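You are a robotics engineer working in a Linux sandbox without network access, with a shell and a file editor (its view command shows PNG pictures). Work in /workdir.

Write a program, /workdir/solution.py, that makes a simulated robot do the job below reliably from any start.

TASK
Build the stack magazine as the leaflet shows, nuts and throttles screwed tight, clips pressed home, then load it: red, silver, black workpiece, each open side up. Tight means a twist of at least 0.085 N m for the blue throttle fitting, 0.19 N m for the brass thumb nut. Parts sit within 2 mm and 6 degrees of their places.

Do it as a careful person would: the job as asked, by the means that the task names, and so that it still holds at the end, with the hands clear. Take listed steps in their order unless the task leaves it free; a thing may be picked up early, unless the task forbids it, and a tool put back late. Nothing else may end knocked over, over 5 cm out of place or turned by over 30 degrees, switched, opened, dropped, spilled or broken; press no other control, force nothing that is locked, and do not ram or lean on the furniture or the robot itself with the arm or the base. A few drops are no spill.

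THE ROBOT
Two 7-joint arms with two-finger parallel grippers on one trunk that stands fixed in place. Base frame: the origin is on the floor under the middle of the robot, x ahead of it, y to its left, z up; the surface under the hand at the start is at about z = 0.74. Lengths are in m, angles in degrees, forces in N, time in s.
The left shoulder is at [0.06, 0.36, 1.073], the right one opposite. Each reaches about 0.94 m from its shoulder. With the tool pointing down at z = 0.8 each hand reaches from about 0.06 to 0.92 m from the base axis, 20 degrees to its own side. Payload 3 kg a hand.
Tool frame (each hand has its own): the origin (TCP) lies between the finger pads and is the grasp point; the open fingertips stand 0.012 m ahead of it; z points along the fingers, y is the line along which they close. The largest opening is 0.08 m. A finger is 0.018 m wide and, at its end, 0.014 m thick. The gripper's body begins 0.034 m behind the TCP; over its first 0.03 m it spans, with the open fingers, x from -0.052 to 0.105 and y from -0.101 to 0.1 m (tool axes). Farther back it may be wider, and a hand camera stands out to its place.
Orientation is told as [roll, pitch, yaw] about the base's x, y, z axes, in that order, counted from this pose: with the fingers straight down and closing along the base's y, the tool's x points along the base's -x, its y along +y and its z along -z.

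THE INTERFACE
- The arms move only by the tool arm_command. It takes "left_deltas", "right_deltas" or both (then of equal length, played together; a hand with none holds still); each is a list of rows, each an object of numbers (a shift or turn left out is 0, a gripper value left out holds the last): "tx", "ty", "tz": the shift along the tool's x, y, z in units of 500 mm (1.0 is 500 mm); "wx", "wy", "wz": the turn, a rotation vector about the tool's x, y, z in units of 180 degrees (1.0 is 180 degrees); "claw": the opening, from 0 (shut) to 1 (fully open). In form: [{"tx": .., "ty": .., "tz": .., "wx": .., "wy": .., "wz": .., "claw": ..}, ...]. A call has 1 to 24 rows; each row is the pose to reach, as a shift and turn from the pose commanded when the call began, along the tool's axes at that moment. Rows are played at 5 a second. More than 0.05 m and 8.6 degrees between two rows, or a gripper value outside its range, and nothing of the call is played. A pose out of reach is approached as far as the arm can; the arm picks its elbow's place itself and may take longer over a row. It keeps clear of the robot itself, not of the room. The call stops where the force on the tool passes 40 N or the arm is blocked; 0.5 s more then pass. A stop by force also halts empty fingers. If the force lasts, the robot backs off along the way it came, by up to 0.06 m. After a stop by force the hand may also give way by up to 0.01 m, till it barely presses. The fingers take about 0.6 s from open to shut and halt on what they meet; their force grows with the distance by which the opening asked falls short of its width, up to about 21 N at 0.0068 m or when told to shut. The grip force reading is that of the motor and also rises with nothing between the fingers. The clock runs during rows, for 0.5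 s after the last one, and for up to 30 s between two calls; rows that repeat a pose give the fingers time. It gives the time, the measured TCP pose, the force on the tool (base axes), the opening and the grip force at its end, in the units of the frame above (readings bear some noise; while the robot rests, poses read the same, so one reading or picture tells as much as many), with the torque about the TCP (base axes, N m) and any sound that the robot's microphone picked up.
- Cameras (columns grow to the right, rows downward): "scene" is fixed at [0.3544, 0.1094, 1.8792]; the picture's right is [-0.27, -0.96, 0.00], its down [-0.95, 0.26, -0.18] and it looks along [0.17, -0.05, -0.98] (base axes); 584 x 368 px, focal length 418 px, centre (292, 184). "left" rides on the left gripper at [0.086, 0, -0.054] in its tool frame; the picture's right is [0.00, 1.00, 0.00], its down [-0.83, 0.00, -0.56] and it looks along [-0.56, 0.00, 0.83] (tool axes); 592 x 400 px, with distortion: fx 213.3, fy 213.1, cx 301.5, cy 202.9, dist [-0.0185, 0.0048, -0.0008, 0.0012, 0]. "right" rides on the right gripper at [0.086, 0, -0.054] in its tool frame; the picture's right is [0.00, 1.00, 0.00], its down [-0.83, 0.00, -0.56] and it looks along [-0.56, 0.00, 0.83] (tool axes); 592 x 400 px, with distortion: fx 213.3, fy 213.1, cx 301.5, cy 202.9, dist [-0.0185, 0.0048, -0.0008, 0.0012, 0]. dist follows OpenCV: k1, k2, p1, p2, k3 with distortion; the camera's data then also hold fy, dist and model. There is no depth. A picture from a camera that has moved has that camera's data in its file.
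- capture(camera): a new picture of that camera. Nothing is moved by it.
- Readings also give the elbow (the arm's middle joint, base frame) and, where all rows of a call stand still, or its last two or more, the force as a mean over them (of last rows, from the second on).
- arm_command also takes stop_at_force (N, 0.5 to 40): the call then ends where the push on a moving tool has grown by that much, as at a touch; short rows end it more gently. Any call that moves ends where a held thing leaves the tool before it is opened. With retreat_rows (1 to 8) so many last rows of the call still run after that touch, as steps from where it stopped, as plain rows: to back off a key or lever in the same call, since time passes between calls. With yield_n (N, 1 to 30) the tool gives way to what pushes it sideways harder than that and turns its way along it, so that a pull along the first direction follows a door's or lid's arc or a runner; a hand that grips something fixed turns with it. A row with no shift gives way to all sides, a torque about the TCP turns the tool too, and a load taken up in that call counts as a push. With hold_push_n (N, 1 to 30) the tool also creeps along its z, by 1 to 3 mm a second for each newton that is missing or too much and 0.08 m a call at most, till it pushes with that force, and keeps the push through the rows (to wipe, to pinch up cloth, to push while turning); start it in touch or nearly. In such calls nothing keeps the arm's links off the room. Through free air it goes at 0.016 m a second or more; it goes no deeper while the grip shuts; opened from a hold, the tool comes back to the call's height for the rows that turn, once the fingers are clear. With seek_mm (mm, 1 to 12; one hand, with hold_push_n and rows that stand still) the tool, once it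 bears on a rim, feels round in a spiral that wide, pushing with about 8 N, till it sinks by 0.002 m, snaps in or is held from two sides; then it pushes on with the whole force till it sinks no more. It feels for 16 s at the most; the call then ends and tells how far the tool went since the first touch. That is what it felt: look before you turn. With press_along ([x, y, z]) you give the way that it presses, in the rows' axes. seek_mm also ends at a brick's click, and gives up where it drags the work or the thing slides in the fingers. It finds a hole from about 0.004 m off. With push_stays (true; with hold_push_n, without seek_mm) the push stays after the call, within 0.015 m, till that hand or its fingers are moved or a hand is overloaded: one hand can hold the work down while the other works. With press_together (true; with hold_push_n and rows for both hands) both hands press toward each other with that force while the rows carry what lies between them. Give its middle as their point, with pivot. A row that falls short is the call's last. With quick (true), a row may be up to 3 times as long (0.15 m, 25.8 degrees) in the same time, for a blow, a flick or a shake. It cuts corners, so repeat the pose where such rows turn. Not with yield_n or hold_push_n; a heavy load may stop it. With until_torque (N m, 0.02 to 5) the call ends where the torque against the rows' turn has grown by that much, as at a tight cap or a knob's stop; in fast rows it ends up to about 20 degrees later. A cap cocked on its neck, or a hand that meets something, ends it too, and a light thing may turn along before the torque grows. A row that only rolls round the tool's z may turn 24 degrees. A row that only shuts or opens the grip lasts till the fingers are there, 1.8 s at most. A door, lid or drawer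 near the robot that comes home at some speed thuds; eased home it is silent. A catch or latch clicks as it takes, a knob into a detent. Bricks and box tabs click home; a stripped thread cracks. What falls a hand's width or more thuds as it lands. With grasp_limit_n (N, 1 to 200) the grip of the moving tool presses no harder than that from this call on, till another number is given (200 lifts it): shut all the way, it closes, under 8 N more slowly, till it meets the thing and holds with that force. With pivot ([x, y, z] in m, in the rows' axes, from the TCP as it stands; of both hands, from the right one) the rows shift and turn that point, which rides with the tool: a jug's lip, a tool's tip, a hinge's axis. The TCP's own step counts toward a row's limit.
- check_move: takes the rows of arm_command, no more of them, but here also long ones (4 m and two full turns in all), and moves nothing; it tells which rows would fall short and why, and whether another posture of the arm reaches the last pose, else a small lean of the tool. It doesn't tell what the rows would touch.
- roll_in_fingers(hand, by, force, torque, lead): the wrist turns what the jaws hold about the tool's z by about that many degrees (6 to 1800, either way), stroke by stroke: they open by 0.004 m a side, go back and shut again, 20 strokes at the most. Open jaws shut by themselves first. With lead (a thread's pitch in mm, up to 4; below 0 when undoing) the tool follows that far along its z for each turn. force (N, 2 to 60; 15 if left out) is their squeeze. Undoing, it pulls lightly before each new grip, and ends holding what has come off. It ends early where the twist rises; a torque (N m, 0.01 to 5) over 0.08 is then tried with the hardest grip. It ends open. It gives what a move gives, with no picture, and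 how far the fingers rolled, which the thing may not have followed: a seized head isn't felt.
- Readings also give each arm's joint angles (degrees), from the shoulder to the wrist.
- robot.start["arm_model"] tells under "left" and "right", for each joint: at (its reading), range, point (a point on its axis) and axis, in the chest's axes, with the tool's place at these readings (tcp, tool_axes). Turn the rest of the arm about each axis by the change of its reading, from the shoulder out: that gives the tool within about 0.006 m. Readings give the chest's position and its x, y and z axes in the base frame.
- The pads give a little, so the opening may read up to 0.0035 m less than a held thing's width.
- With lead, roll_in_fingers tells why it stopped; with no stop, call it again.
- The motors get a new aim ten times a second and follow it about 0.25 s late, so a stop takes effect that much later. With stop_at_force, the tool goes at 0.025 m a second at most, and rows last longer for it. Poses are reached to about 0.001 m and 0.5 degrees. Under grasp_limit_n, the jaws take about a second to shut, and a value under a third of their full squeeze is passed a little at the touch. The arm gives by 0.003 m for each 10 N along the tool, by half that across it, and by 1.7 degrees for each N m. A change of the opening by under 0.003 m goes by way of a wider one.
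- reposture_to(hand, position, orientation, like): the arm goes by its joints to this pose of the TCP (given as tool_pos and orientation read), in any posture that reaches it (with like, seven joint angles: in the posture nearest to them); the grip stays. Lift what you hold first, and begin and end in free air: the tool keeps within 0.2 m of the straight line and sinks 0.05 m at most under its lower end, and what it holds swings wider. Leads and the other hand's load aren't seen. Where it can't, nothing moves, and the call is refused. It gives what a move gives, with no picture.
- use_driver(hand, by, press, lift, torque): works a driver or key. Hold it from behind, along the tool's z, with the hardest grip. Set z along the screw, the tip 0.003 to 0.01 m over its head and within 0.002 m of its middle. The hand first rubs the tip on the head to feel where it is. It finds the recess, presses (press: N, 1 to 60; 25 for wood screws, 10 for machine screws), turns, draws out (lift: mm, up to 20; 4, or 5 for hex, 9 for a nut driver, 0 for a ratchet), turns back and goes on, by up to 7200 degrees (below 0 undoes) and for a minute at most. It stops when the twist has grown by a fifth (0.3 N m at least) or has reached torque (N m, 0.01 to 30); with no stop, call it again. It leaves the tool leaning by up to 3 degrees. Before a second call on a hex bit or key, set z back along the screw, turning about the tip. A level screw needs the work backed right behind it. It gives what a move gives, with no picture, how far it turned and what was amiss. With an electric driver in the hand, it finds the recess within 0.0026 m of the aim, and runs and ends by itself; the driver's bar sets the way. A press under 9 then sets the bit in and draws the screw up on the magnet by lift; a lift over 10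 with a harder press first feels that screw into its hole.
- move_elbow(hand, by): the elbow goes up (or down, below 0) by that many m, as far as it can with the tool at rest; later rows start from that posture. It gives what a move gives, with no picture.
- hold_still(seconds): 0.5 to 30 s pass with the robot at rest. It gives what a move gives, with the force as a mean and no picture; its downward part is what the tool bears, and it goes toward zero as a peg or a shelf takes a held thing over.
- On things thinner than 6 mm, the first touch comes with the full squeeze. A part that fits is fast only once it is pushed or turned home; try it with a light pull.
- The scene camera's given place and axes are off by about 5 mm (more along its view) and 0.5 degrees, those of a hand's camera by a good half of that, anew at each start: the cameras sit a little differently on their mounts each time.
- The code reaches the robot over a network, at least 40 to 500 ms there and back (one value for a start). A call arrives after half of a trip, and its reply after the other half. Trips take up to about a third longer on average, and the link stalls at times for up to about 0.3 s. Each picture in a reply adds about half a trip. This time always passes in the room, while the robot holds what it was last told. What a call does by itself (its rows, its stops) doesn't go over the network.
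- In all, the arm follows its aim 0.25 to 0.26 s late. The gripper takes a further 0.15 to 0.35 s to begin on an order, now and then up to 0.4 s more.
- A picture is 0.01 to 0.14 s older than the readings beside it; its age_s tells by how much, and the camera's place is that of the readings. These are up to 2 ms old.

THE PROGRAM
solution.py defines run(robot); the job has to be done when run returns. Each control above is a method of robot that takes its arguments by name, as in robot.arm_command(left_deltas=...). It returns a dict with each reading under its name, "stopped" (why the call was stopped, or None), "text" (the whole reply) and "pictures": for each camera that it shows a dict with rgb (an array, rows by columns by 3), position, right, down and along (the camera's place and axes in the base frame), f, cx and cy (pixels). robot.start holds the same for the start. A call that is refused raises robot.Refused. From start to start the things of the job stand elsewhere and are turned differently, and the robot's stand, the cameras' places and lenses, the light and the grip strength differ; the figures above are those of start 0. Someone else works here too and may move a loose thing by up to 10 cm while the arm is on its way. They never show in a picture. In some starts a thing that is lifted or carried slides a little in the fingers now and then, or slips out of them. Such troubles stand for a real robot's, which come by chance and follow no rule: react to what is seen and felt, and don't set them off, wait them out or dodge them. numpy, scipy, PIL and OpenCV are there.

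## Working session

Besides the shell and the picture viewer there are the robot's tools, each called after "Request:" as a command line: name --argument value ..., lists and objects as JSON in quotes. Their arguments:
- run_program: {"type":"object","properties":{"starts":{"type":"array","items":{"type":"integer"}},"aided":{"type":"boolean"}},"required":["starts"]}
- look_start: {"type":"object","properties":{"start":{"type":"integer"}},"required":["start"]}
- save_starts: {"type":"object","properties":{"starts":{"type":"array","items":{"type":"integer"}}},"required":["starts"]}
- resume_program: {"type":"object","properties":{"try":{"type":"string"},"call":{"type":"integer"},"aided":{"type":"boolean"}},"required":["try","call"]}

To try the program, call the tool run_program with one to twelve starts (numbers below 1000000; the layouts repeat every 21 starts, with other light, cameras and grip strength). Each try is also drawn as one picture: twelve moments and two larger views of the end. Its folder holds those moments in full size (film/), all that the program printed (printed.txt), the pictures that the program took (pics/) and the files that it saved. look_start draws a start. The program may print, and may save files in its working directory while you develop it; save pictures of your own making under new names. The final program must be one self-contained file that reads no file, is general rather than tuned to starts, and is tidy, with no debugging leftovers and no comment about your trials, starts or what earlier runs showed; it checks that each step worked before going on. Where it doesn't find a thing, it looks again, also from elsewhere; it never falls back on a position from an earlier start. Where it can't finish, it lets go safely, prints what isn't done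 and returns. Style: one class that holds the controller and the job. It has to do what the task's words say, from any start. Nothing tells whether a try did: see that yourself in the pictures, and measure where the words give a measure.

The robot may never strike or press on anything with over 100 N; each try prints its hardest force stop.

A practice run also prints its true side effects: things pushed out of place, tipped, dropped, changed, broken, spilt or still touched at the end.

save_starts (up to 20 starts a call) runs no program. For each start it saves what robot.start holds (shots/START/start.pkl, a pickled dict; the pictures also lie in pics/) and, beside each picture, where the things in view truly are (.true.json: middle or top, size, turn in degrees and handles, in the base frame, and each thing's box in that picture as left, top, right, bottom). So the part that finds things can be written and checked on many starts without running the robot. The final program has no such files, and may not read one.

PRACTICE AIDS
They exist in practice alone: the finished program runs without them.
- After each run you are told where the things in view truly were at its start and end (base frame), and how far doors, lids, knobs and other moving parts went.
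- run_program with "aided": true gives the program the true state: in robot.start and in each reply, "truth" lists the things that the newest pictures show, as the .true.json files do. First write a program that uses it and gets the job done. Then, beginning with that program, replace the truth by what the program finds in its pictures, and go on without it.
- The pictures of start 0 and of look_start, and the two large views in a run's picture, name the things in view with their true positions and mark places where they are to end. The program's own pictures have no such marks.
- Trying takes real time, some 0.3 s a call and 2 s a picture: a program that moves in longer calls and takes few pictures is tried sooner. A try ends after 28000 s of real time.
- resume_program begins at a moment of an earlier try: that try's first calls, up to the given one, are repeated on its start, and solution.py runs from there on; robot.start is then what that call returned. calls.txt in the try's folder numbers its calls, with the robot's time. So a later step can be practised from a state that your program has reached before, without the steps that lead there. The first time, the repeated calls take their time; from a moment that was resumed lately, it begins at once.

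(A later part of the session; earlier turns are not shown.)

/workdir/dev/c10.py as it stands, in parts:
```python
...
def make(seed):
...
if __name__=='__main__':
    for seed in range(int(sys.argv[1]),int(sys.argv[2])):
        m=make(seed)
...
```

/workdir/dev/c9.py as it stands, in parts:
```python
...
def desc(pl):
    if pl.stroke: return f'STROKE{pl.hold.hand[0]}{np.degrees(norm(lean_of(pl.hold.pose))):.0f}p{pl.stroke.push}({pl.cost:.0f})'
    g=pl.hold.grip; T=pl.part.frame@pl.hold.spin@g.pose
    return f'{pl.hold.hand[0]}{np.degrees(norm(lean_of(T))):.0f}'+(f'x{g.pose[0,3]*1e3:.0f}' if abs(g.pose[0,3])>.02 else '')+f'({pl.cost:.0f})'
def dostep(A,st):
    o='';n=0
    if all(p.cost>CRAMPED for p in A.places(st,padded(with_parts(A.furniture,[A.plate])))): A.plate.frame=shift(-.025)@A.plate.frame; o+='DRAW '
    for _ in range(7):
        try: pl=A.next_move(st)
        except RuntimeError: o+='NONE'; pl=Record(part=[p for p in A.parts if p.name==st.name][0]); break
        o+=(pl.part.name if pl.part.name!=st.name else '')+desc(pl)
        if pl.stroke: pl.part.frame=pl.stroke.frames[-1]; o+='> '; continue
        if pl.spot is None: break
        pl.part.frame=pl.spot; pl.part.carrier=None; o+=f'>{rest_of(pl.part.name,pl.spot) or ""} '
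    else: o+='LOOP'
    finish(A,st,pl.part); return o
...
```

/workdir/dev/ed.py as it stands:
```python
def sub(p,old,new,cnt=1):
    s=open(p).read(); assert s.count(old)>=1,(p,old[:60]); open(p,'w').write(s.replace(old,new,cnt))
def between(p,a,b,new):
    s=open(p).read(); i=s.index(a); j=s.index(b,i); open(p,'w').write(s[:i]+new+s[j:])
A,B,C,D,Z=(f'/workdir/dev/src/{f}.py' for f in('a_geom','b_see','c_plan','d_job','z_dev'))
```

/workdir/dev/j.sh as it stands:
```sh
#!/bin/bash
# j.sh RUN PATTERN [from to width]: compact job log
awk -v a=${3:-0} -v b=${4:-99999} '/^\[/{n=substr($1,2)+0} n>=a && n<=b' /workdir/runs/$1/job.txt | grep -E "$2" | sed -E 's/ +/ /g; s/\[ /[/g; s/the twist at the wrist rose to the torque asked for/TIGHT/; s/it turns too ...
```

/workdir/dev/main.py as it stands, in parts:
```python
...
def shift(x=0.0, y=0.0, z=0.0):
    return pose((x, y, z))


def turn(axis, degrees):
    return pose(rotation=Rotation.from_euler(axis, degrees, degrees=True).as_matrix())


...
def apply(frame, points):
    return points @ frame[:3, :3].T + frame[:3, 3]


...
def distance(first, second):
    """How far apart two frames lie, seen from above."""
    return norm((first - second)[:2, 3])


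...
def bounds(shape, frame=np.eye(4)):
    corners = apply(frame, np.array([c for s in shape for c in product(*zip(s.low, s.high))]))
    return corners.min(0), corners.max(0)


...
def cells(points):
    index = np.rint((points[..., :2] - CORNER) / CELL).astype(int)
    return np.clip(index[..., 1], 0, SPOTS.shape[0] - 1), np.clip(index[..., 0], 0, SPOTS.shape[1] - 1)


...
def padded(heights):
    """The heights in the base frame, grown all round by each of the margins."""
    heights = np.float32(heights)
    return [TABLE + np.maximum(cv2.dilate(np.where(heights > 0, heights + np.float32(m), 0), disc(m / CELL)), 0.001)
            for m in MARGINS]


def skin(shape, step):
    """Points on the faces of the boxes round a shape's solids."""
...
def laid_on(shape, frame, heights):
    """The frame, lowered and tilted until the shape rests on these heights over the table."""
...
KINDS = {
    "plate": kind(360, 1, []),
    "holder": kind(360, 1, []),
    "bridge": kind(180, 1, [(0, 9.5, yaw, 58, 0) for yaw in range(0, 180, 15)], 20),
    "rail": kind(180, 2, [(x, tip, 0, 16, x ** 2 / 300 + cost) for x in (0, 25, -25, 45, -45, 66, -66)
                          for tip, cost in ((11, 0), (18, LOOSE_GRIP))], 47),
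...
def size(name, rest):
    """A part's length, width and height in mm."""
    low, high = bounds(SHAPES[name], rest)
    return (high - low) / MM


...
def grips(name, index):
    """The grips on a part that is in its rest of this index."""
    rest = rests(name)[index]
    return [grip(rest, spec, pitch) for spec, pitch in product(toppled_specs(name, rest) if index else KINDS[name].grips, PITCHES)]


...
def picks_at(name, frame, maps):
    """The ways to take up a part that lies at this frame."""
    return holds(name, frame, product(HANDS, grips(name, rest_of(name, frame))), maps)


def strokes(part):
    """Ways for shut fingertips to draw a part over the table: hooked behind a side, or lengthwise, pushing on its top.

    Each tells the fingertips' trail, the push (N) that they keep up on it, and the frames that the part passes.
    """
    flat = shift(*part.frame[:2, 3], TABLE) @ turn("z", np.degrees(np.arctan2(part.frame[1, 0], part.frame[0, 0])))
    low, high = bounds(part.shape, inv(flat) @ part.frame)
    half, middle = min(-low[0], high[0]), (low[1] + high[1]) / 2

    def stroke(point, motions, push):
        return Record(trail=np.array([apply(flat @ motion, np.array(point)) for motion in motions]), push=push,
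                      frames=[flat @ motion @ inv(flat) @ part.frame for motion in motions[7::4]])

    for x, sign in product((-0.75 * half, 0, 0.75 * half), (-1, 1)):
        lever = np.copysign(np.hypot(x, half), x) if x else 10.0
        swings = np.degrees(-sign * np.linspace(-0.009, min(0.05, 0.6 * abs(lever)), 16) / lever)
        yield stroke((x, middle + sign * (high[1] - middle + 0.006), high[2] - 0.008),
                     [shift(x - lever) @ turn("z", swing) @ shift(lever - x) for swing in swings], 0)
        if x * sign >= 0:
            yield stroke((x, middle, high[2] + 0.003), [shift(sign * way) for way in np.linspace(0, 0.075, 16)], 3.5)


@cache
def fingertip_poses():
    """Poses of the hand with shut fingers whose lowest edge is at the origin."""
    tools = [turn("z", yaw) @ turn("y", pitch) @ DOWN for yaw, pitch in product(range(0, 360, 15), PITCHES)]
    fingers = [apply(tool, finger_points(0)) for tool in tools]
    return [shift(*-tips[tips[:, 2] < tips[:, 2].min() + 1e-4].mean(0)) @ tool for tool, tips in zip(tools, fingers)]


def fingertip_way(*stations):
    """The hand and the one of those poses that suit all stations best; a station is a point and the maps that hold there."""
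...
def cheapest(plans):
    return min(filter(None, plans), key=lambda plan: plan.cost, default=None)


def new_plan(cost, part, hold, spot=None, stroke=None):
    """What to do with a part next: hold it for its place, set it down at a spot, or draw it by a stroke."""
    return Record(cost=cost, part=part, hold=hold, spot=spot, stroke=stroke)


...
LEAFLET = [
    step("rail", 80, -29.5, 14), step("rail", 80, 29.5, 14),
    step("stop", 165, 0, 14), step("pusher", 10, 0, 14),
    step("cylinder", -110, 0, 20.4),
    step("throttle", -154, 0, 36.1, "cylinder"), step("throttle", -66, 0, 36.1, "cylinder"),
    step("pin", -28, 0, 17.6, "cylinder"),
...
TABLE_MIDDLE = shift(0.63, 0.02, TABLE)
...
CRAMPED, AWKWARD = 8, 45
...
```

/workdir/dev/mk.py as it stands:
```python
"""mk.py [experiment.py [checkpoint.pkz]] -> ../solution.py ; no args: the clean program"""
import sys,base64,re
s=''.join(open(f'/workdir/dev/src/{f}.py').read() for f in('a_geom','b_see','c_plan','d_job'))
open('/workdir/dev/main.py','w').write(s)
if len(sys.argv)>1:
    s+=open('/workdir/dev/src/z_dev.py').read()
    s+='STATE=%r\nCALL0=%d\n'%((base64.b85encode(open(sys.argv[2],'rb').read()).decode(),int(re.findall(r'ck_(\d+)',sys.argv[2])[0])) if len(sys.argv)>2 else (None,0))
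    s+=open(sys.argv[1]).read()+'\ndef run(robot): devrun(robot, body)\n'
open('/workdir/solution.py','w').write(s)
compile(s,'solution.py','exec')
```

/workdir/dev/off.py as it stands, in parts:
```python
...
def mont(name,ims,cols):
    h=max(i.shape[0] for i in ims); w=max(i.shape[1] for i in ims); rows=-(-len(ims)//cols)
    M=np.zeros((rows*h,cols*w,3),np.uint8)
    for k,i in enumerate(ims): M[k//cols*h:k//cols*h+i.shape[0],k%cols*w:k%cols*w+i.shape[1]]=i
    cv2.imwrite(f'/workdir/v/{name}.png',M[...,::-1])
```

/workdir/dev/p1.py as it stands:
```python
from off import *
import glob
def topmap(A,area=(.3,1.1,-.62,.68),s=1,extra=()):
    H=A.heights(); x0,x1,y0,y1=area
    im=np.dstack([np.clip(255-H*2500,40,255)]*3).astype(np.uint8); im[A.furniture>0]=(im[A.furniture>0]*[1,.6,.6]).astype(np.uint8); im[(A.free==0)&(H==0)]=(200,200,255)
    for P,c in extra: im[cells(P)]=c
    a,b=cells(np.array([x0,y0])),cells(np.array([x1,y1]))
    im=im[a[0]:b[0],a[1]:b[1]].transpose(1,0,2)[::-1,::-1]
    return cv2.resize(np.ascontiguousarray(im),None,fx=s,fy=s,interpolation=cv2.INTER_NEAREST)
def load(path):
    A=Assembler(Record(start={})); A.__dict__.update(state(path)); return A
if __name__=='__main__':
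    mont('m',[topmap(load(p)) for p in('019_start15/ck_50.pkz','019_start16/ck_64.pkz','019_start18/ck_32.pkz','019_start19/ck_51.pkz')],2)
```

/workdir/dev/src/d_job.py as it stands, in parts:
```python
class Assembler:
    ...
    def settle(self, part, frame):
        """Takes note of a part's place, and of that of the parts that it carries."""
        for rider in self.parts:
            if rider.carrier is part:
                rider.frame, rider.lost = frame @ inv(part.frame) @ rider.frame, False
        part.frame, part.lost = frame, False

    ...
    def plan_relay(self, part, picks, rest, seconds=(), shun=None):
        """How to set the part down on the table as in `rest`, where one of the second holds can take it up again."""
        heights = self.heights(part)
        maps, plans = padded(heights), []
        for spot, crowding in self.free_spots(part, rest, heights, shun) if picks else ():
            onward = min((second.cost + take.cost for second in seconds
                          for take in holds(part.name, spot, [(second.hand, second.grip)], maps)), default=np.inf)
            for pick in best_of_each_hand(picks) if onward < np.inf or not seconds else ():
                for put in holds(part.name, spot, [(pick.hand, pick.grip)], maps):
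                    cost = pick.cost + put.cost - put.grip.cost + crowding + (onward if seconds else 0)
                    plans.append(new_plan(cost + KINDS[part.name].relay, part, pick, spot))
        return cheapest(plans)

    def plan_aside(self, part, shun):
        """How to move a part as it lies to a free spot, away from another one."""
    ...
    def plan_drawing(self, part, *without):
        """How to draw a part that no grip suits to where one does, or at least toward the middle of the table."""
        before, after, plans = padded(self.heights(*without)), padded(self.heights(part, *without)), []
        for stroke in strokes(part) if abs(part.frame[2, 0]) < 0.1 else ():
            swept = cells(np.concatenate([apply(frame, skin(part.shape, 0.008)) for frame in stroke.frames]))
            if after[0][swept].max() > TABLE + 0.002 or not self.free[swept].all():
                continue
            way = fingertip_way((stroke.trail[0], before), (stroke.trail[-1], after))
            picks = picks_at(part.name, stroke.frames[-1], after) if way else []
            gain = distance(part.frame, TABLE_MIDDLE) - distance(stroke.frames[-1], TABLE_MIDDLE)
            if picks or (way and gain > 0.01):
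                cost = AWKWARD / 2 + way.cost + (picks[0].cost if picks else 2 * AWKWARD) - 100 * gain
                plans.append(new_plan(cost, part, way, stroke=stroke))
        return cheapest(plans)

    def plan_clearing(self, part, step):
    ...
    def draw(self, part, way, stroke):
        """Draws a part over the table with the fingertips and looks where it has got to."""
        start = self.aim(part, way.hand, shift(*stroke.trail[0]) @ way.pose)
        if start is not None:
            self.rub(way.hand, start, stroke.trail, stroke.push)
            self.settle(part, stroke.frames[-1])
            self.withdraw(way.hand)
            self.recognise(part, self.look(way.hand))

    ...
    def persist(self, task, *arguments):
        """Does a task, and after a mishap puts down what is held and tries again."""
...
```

```bash
cd /workdir/dev; export OMP_NUM_THREADS=1 OPENBLAS_NUM_THREADS=1; python - <<'E'
from ed import *
sub(C,'''@cache
def fingertip_poses():''','''def shoves(part):
    """Ways for shut fingertips to push a small part straight ahead, at its foot or near its top, told like strokes."""
    points, ways = apply(part.frame, skin(part.shape, 0.004)), np.linspace(0, 0.06, 16)
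    middle, heights = points.mean(0), (points[:, 2].min() + 0.004, points[:, 2].max() - 0.005)
    for yaw, aside, height in product(range(0, 360, 30), (0, -0.007, 0.007), heights):
        ahead, across = turn("z", yaw)[:3, :2].T
        start = middle + ahead * (((points - middle) @ ahead).min() - 0.012) + across * aside
        yield Record(trail=np.r_[start[:2], height] + np.outer(ways, ahead), push=0,
                     frames=[shift(*ahead * (way - 0.008)) @ part.frame for way in ways[7::4]],
                     cost=200 * (abs(aside) + height - heights[0]))


@cache
def fingertip_poses():''')
sub(C,'''                      frames=[flat @ motion @ inv(flat) @ part.frame for motion in motions[7::4]])

    for x, sign in product((-0.75 * half, 0, 0.75 * half), (-1, 1)):''','''                      frames=[flat @ motion @ inv(flat) @ part.frame for motion in motions[7::4]], cost=0)

    for x, sign in product((-0.75 * half, 0, 0.75 * half), (-1, 1)):''')
sub(C,'''"""Ways for shut fingertips to draw a part over the table: hooked behind a side, or lengthwise, pushing on its top.

    Each tells the fingertips' trail, the push (N) that they keep up on it, and the frames that the part passes.''','''"""Ways for shut fingertips to draw a long part along: hooked behind a side, or lengthwise, pushing on its top.

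    Each tells the fingertips' trail, the push (N) that they keep up on it, the frames that the part passes, and a cost.''')
between(D,'''        before, after, plans = padded(self.heights(*without))''','''        return cheapest(plans)

    def plan_clearing''','''        before, after, plans = padded(self.heights(*without)), padded(self.heights(part, *without)), []
        floor, long = bounds(part.shape, part.frame)[0][2], size(part.name, np.eye(4))[0] > 90 and abs(part.frame[2, 0]) < 0.1
        for stroke in strokes(part) if long else shoves(part):
            swept = cells(np.concatenate([apply(frame, skin(part.shape, 0.008)) for frame in stroke.frames]))
            if after[0][swept].max() > floor + 0.004 or not self.free[swept].all():
                continue
            way = fingertip_way((stroke.trail[0], before), (stroke.trail[8], after), (stroke.trail[-1], after))
            picks = picks_at(part.name, stroke.frames[-1], after) if way else []
            gain = distance(part.frame, TABLE_MIDDLE) - distance(stroke.frames[-1], TABLE_MIDDLE)
            if picks or (way and gain > 0.01):
                cost = AWKWARD / 2 + stroke.cost + way.cost + (picks[0].cost if picks else 2 * AWKWARD) - 100 * gain
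                plans.append(new_plan(cost, part, way, stroke=stroke))
''')
sub('c10.py','for seed in range(int(sys.argv[1]),int(sys.argv[2])):','for seed in (range(int(sys.argv[1]),int(sys.argv[2])) if len(sys.argv)==3 else map(int,sys.argv[1:])):')
sub('c9.py',"if pl.stroke: pl.part.frame=pl.stroke.frames[-1]; o+='> '; continue","if pl.stroke:\n            F=pl.stroke.frames[-1]; pl.part.frame=laid_on(pl.part.shape,F,A.heights(pl.part)); o+='> '; continue")
E
S=$(grep -E 'NONE|LOOP' c10.out | cut -d' ' -f1); set -- $S; (python c10.py ${@:1:20} > o1.txt &  python c10.py ${@:21} > o2.txt; wait); cat o1.txt o2.txt | sed -E 's/ +/ /g' | cut -c1-140
```

```text
6 L 5 red workpiece rest 0 [97. 71. 0.] -9 NONE 1s
18 L 9 throttle rest 1 [-92. 18. 21.] 163 NONE 4s
20 L 10 reed rest 3 [-93. -23. 36.] -32 NONE 8s
22 L 2 reed rest 1 [-64. 33. 19.] 134 NONE 6s
23 L 3 silver workpiece rest 0 [60. 87. -0.] -81 NONE 1s
50 L 12 reed rest 2 [-110. -16. 25.] -65 NONE 5s
52 L 16 black workpiece rest 0 [91. 70. 0.] -96 NONE 3s
58 L 15 throttle rest 1 [-124. 59. 21.] -60 STROKEl0p0(41)> l5(73)>1 l34(12) 25s
60 L 2 throttle rest 1 [-52. -36. 21.] 154 STROKEr10p0(116)> NONE 45s
63 L 18 black workpiece rest 0 [104. 89. 0.] 52 NONE 1s
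65 L 9 silver workpiece rest 0 [82. 69. 0.] -4 NONE 2s
67 L 7 black workpiece rest 0 [85. 70. 0.] 92 NONE 5s
68 L 4 throttle rest 2 [-93. 25. 48.] -59 STROKEl30p0(47)> l34(45)>1 l34(12) 7s
69 L 18 reed rest 3 [-125. -35. 36.] 26 STROKEl0p0(35)> STROKEr0p0(38)> l34(22)>1 l34(21)> l0(2) 26s
79 L 7 reed rest 0 [-156. -35. 13.] 133 STROKEr10p0(32)> STROKEl10p0(30)> r0(3) 24s
91 L 4 rail rest 2 [ 54. 113. 8.] 1 NONE 1s
93 L 6 nut rest 1 [96. 63. 12.] 118 NONE 2s
103 L 14 pin rest 0 [-89. -18. 13.] 0 STROKEl10p0(28)> l0(9) 3s
107 L 15 pin rest 2 [-44. 25. 45.] -52 STROKEl0p0(44)> l34(58)>1 l34(53)> r0(8) 22s
115 L 18 silver workpiece rest 0 [71. 75. 0.] -104 NONE 2s
118 L 12 nut rest 0 [98. 96. 0.] -141 NONE 2s
119 L 8 sensor rest 1 [211. -5. 8.] 158 STROKEr10p0(40)> r0(46)>1 r34(21)> r10(5) 17s
137 L 6 nut rest 0 [70. 62. 0.] -87 NONE 3s
143 L 4 black workpiece rest 1 [95. 79. 20.] -13 NONE 2s
148 L 10 sensor rest 4 [ 200. -100. 13.] 106 STROKEl20p0(38)> l0(47)>4 l34(21)> r0(14)> l10(4) 5s
150 L 4 red workpiece rest 0 [48. 74. 0.] 124 NONE 1s
157 L 13 throttle rest 1 [-81. 28. 21.] -163 NONE 10s
159 L 17 reed rest 0 [-139. 34. 13.] 132 STROKEl10p0(32)> l29(6) 3s
161 L 5 pusher rest 5 [-20. 77. 22.] -6 NONE 1s
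162 L 14 rail rest 0 [65. 1. 13.] 8 NONE 1s
165 L 16 reed rest 2 [-72. 65. 12.] 114 STROKEl20p0(52)> l20(52)>2 l34(21)> l0(2) 5s
166 L 19 reed rest 0 [-77. -30. 13.] 144 STROKEl0p0(26)> l6(27)> l0(2) 9s
173 L 6 black workpiece rest 2 [86. 80. 25.] -171 NONE 1s
174 L 6 reed rest 1 [-108. 29. 19.] -161 NONE 2s
177 L 15 throttle rest 1 [-117. 19. 21.] 140 STROKEl30p0(46)> NONE 28s
183 L 12 stop rest 0 [142. -8. 13.] -82 NONE 1s
187 L 12 silver workpiece rest 2 [65. 95. 25.] 112 NONE 1s
188 L 13 red workpiece rest 0 [105. 89. 0.] -95 NONE 1s
190 L 10 pusher rest 4 [47. -6. 33.] 2 NONE 1s
192 L 17 rail rest 0 [ 91. 114. 0.] -1 NONE 1s
197 L 3 rail rest 0 [37. 89. -0.] 14 NONE 1s
199 L 18 reed rest 0 [-79. 30. 13.] -40 STROKEl10p0(46)> r4(30)> l0(2) 9s
```

```bash
cd /workdir/dev; export OMP_NUM_THREADS=1 OPENBLAS_NUM_THREADS=1; cat > c11.py <<'E'
from c10 import *
ims=[]
for seed in map(int,sys.argv[1:]):
    A,k,st,part,idx=make(seed); x,y=part.frame[:2,3]
    im=topmap(A,(x-.16,x+.2,y-.18,y+.18),2,[(apply(part.frame,skin(part.shape,.002)),(0,160,0))]); cv2.putText(im,f'{seed} {st.name} x{x:.2f}',(3,14),0,.5,(0,0,0),1); ims.append(im)
mont('m',ims,4)
E
python c11.py 6 23 63 91 118 150 197 137 18 22 157 174
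```

```text
(no output)
```

View /workdir/v/m.png

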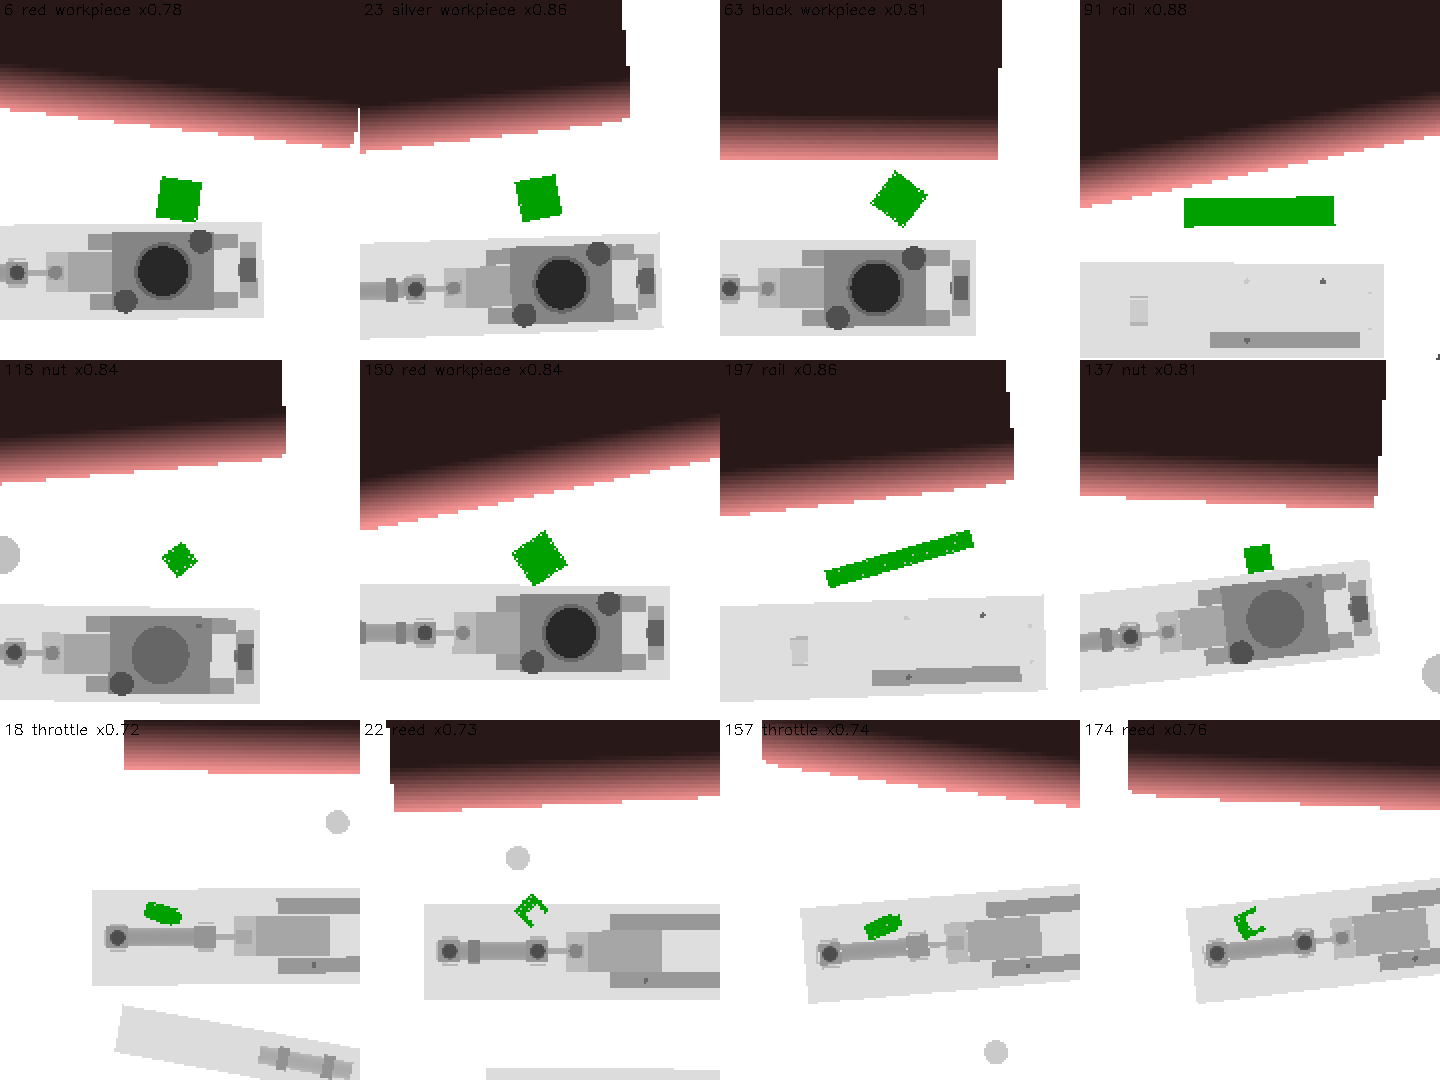

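```bash
cd /workdir/dev; export OMP_NUM_THREADS=1 OPENBLAS_NUM_THREADS=1; python - <<'E'
from ed import *
between(C,'def shoves(part):','''@cache
def fingertip_poses''','''def shoves(part):
    """Ways for shut fingertips to move a small part straight ahead, from behind or by its top, told like strokes."""
    points, ways = apply(part.frame, skin(part.shape, 0.004)), np.linspace(0, 0.06, 16)
    middle, foot, top = points.mean(0), points[:, 2].min(), points[:, 2].max()
    for yaw in range(0, 360, 30):
        flat = shift(*middle[:2]) @ turn("z", yaw)
        behind, ahead = apply(inv(flat), points)[:, 0].min() - 0.012, flat[:3, 0]
        starts = [((behind, aside, foot + 0.004), 0, 200 * abs(aside)) for aside in (0, -0.007, 0.007)]
        starts += [((behind, 0, top - 0.005), 0, 4), ((0, 0, top + 0.003), 3.5, 8), ((0.007, 0, top + 0.003), 3.5, 10)]
        for start, push, cost in starts:
            yield Record(trail=apply(flat, np.array(start)) + np.outer(ways, ahead), push=push, cost=cost,
                         frames=[shift(*ahead * (way - 0.008)) @ part.frame for way in ways[7::4]])


''')
E
(python c10.py 18 20 22 50 60 > o1.txt &  python c10.py 157 174 177 183 68 > o2.txt; wait); cat o1.txt o2.txt | sed -E 's/ +/ /g' | cut -c1-140
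```

```text
18 L 9 throttle rest 1 [-92. 18. 21.] 163 STROKEl0p3.5(49)> l10(70)>1 l34(12) 19s
20 L 10 reed rest 3 [-93. -23. 36.] -32 STROKEr0p3.5(42)> r0(48)>3 l34(21)>1 r34(21)> l0(2) 20s
22 L 2 reed rest 1 [-64. 33. 19.] 134 STROKEr10p3.5(51)> r20(57)>1 l34(21)> l0(2) 11s
50 L 12 reed rest 2 [-110. -16. 25.] -65 STROKEl0p3.5(38)> l0(45)>2 l34(21)> l0(2) 7s
60 L 2 throttle rest 1 [-52. -36. 21.] 154 STROKEr0p3.5(39)> l36(13) 34s
157 L 13 throttle rest 1 [-81. 28. 21.] -163 STROKEl0p3.5(48)> l0(74)>1 l34(12) 25s
174 L 6 reed rest 1 [-108. 29. 19.] -161 STROKEl0p3.5(53)> l10(50)>1 l34(21)> l0(2) 4s
177 L 15 throttle rest 1 [-117. 19. 21.] 140 STROKEl0p0(47)> l7(73)>1 l34(12) 25s
183 L 12 stop rest 0 [142. -8. 13.] -82 NONE 1s
68 L 4 throttle rest 2 [-93. 25. 48.] -59 STROKEl30p0(46)> l34(45)>1 l34(12) 4s
```

```bash
cd /workdir/dev; export OMP_NUM_THREADS=1 OPENBLAS_NUM_THREADS=1; python - <<'E'
from ed import *
sub(D,"            self.settle(part, stroke.frames[-1])\n","            self.settle(part, laid_on(part.shape, stroke.frames[-1], self.heights(part)))\n")
E
./j.sh 028_start100 '.' 300 400 130 | head -24; ls ../runs/028_start100/*.pkz | sed 's/.*ck_//' | sort -n | tr '\n' ' '; (python c9.py plain 0 1 2 3 4 5 6 7 8 9 > o1.txt &  python c9.py plain 10 11 12 13 14 15 16 17 18 19 > o2.txt; wait); cat o1.txt o2.txt | cut -c1-250
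```

```text
[300] !stop row 21 (left hand): the held thing left the tool
[300] !! call the reed slipped in the fingers
[300] == 9 reed t=852
[303] plate plate s0.66 c0.88 d [-0.1 -0.1 -0. 0. -0. 0. ]
[303] inspect reed s0.17 c.00 d [-0.1 0.5 0.3 -0.3 -0.1 0. ]
[309] !located reed [704.3 62.7 754.5] 89 ['[704.3 62.7 754.5] 89 m0.61 s0.69 c0.72', '[704.5 62.8 754.5] 88 m0.54 s0.65 c0.71', '
[309] plan reed [579.3 -125. 761. ] -91 l lean 0 x 0 cost 3
[311] see reed s0.77 c0.88 d [-0.3 -0. -0. 0. 0. -1. ]
[316] picked gap 23.4
[318] held reed s0.62 c0.80 d [-0.3 0.1 0.9 0.3 1.9 -0.3]
[318] plate plate s0.63 c0.91 d [0.3 -0.2 -0. -0. -0. -0.2]
[318] base cylinder s0.60 c0.94 d [-0.1 0. 0. 0. 0. -0.1]
[321] heard snap
[321] release off [0.1 0.4 0.6]
[325] plate plate s0.66 c0.93 d [0.2 0.3 -0. -0. -0. 0.2]
[325] inspect reed s0.81 c0.66 d [-0.1 0.2 -0. 0.3 0.2 -0.4]
[325] == 10 reed t=904
[325] !! next_move no hand can get at the reed
[325] == 10 reed t=904
[325] !! next_move no hand can get at the reed
[325] == 10 reed t=904
[325] !! next_move no hand can get at the reed
[325] == 10 reed t=904
[325] !! next_move no hand can get at the reed
32.pkz 58.pkz 93.pkz 127.pkz 136.pkz 167.pkz 184.pkz 211.pkz 235.pkz 256.pkz 272.pkz 290.pkz 300.pkz 325.pkz 0 14 rail:STROKEl30p0(31)> l10x-25(13)
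1 5 
2 13 rail:STROKEl20p3.5(31)> l10x-45(28)> r0(2)
3 7 rail:l20(24)> r0(7) push:l0(23)> r10(12) sens:l0(14)> r10(4)
4 17 rail:STROKEl30p0(26)> l0(21)> r10(6) sens:l0(15)> r10(4)
5 5 push:l0(20)> l0(8) sens:l10(27)> r10(5)
6 5 push:l30(35)> r0(9)
7 8 stop:l40(30)> l0(5) cyli:l30(18)> r0(2) sens:r0(14)> l10(4)
8 9 rail:l0(16)> r0(4) stop:l0(17)> r0(6) sens:l0(15)> r10(4) brid:tuber10(52)> r50(40)> l10(5)
9 5 sens:l0(15)> r10(4)
10 5 cyli:l20(17)> r0(2)
11 6 push:l0(21)> l0(9)
12 5 rail:l10x-45(28)> l10(8)
13 6 
14 7 sens:l0(15)> r10(4)
15 7 rail:l10x-45(32)> r0(2) stop:l0(16)> r0(5) sens:l0(15)> r10(4)
16 6 rail:l20x-25(22)> r0(2) stop:l0(17)> r0(5)
17 32 rail:l10x-25(26)> r0(3) stop:tuber0(18)> r0(6)
18 11 rail:STROKEl40p0(34)> l30x-25(23)> r0(2) stop:l0(17)> r0(5)
19 11 rail:pusherl10(60)> STROKEl50p0(39)> l30x-25(29)> r0(5) cyli:l0(13)> l0(2) sens:l0(15)> r10(4)
```

```bash
cd /workdir/dev
cat > x3.py <<'E'
def body(A):
    del KINDS["reed"].grips[1:]
    A.persist(A.mount, LEAFLET[len(A.done)])
E
python mk.py x3.py ../runs/028_start100/ck_325.pkz
```

```text
(no output)
```

Request:
resume_program --try "028_start100" --call 325 --aided true

```text
start 100: the program ran to its end; ended at 1019 s after 49 calls; force stops 0; side effects: none; picture: runs/034_start100/film.png
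truly, at the start (base frame, m): feeder base plate middle [0.74, -0.049, 0.771], turned -91.0 degrees; gold guide rail middle [0.752, 0.228, 0.753], turned -106.0 degrees; gold guide rail middle [0.91, 0.235, 0.753], turned 174.0 degrees; white pusher middle [0.584, 0.118, 0.751], turned -61.0 degrees; orange link pin middle [0.861, 0.112, 0.756], turned -31.0 degrees; red end stop middle [0.649, -0.069, 0.756], turned -18.0 degrees; blue tube bridge middle [0.788, -0.352, 0.75], turned -84.0 degrees; clear magazine tube middle [0.667, -0.296, 0.775], turned -17.0 degrees; red workpiece middle [0.885, -0.483, 0.752], turned 142.0 degrees; silver workpiece middle [0.528, -0.263, 0.752], turned -12.0 degrees; black workpiece middle [0.603, -0.399, 0.752], turned -90.0 degrees; push cylinder middle [0.589, 0.248, 0.751], turned -38.0 degrees; blue throttle fitting middle [0.524, 0.002, 0.757], turned -58.0 degrees; blue throttle fitting middle [0.644, 0.017, 0.757], turned 166.0 degrees; black reed switch middle [0.58, -0.125, 0.772], turned -91.0 degrees; black reed switch middle [0.579, -0.171, 0.772], turned -91.0 degrees
truly, at the end (base frame, m): feeder base plate middle [0.74, -0.049, 0.771], turned -91.0 degrees; gold guide rail middle [0.708, -0.128, 0.767], turned -91.0 degrees; gold guide rail middle [0.768, -0.13, 0.767], turned 88.0 degrees; white pusher middle [0.739, -0.059, 0.765], turned -91.0 degrees; orange link pin middle [0.74, -0.02, 0.774], turned -77.0 degrees; red end stop middle [0.737, -0.214, 0.77], turned -91.0 degrees; blue tube bridge middle [0.788, -0.352, 0.75], turned -84.0 degrees; clear magazine tube middle [0.667, -0.296, 0.775], turned -17.0 degrees; red workpiece middle [0.885, -0.483, 0.752], turned 142.0 degrees; silver workpiece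 middle [0.528, -0.263, 0.752], turned -12.0 degrees; black workpiece middle [0.603, -0.399, 0.752], turned -90.0 degrees; push cylinder middle [0.741, 0.043, 0.771], turned -91.0 degrees; blue throttle fitting middle [0.741, 0.017, 0.793], turned -116.0 degrees; blue throttle fitting middle [0.743, 0.105, 0.793], turned 139.0 degrees; black reed switch middle [0.742, 0.081, 0.779], turned -92.0 degrees; black reed switch middle [0.741, 0.041, 0.779], turned 88.0 degrees
```

```bash
cd /workdir/dev; ./j.sh 034_start100 '.' 0 999 150
```

```text
[325] == 10 reed t=0
[325] !plan draw reed [704.3 62.7 754.5] 89 l lean 0 push 3.5 cost 29 -> [652.3 62.7 754.5] 89
[327] see reed s0.71 c0.81 #1 d [-0.1 -0.4 -0. 0. -0. 1.9]
[333] !unseen reed s0.40 c0.64 #1 d [-0.3 -11.3 -0.1 -0. 0. -0.5]
[333] drawn [652.3 62.7 740.1] 89
[339] !located reed [674.1 61.8 751.8] -92 tilt 89 ['[674.1 61.8 751.8] -92 tilt 89 m0.82 s0.66 c0.75', '[661.6 63.6 763.1] -141 tilt 175 m0.77 s0.41 
[339] plan reed [674.1 61.8 751.8] -92 tilt 89 r lean 33 x 0 cost 22 -> [560. 140. 740.] 60
[342] see reed s0.71 c0.68 d [-0.5 1.2 1.8 0.3 0.3 0.1]
[347] picked gap 11.1
[350] held reed s0.84 c0.57 d [-0.2 -0.3 -0.2 0.3 -0. -0.1]
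[355] plan reed [560. 140.5 740. ] 60 l lean 0 x 0 cost 2
[360] see reed s0.83 c0.86 d [-0. -0.6 0. -0. -0. 0.6]
[365] picked gap 23.4
[367] held reed s0.66 c0.79 d [-0.8 0.2 0.9 0.1 2.1 0.1]
[367] plate plate s0.64 c0.94 d [-0.2 0.1 -0. -0. -0. -0. ]
[367] base cylinder s0.66 c0.98 d [0.2 0. 0. -0. 0. -0.2]
[370] heard snap
[370] release off [0.2 0.5 0.3]
[374] plate plate s0.67 c0.91 d [0. -0.1 -0. 0. -0. 0.1]
[374] inspect reed s0.74 c0.91 d [-0.2 -0.1 0.2 0.2 -0. 0. ]
[374] end 11 sim 1018.5 real 87
```

```bash
cd /workdir/dev
python mk.py e0.py; tail -3 ../solution.py
```

```text
def body(A): A.run()

def run(robot): devrun(robot, body)
```

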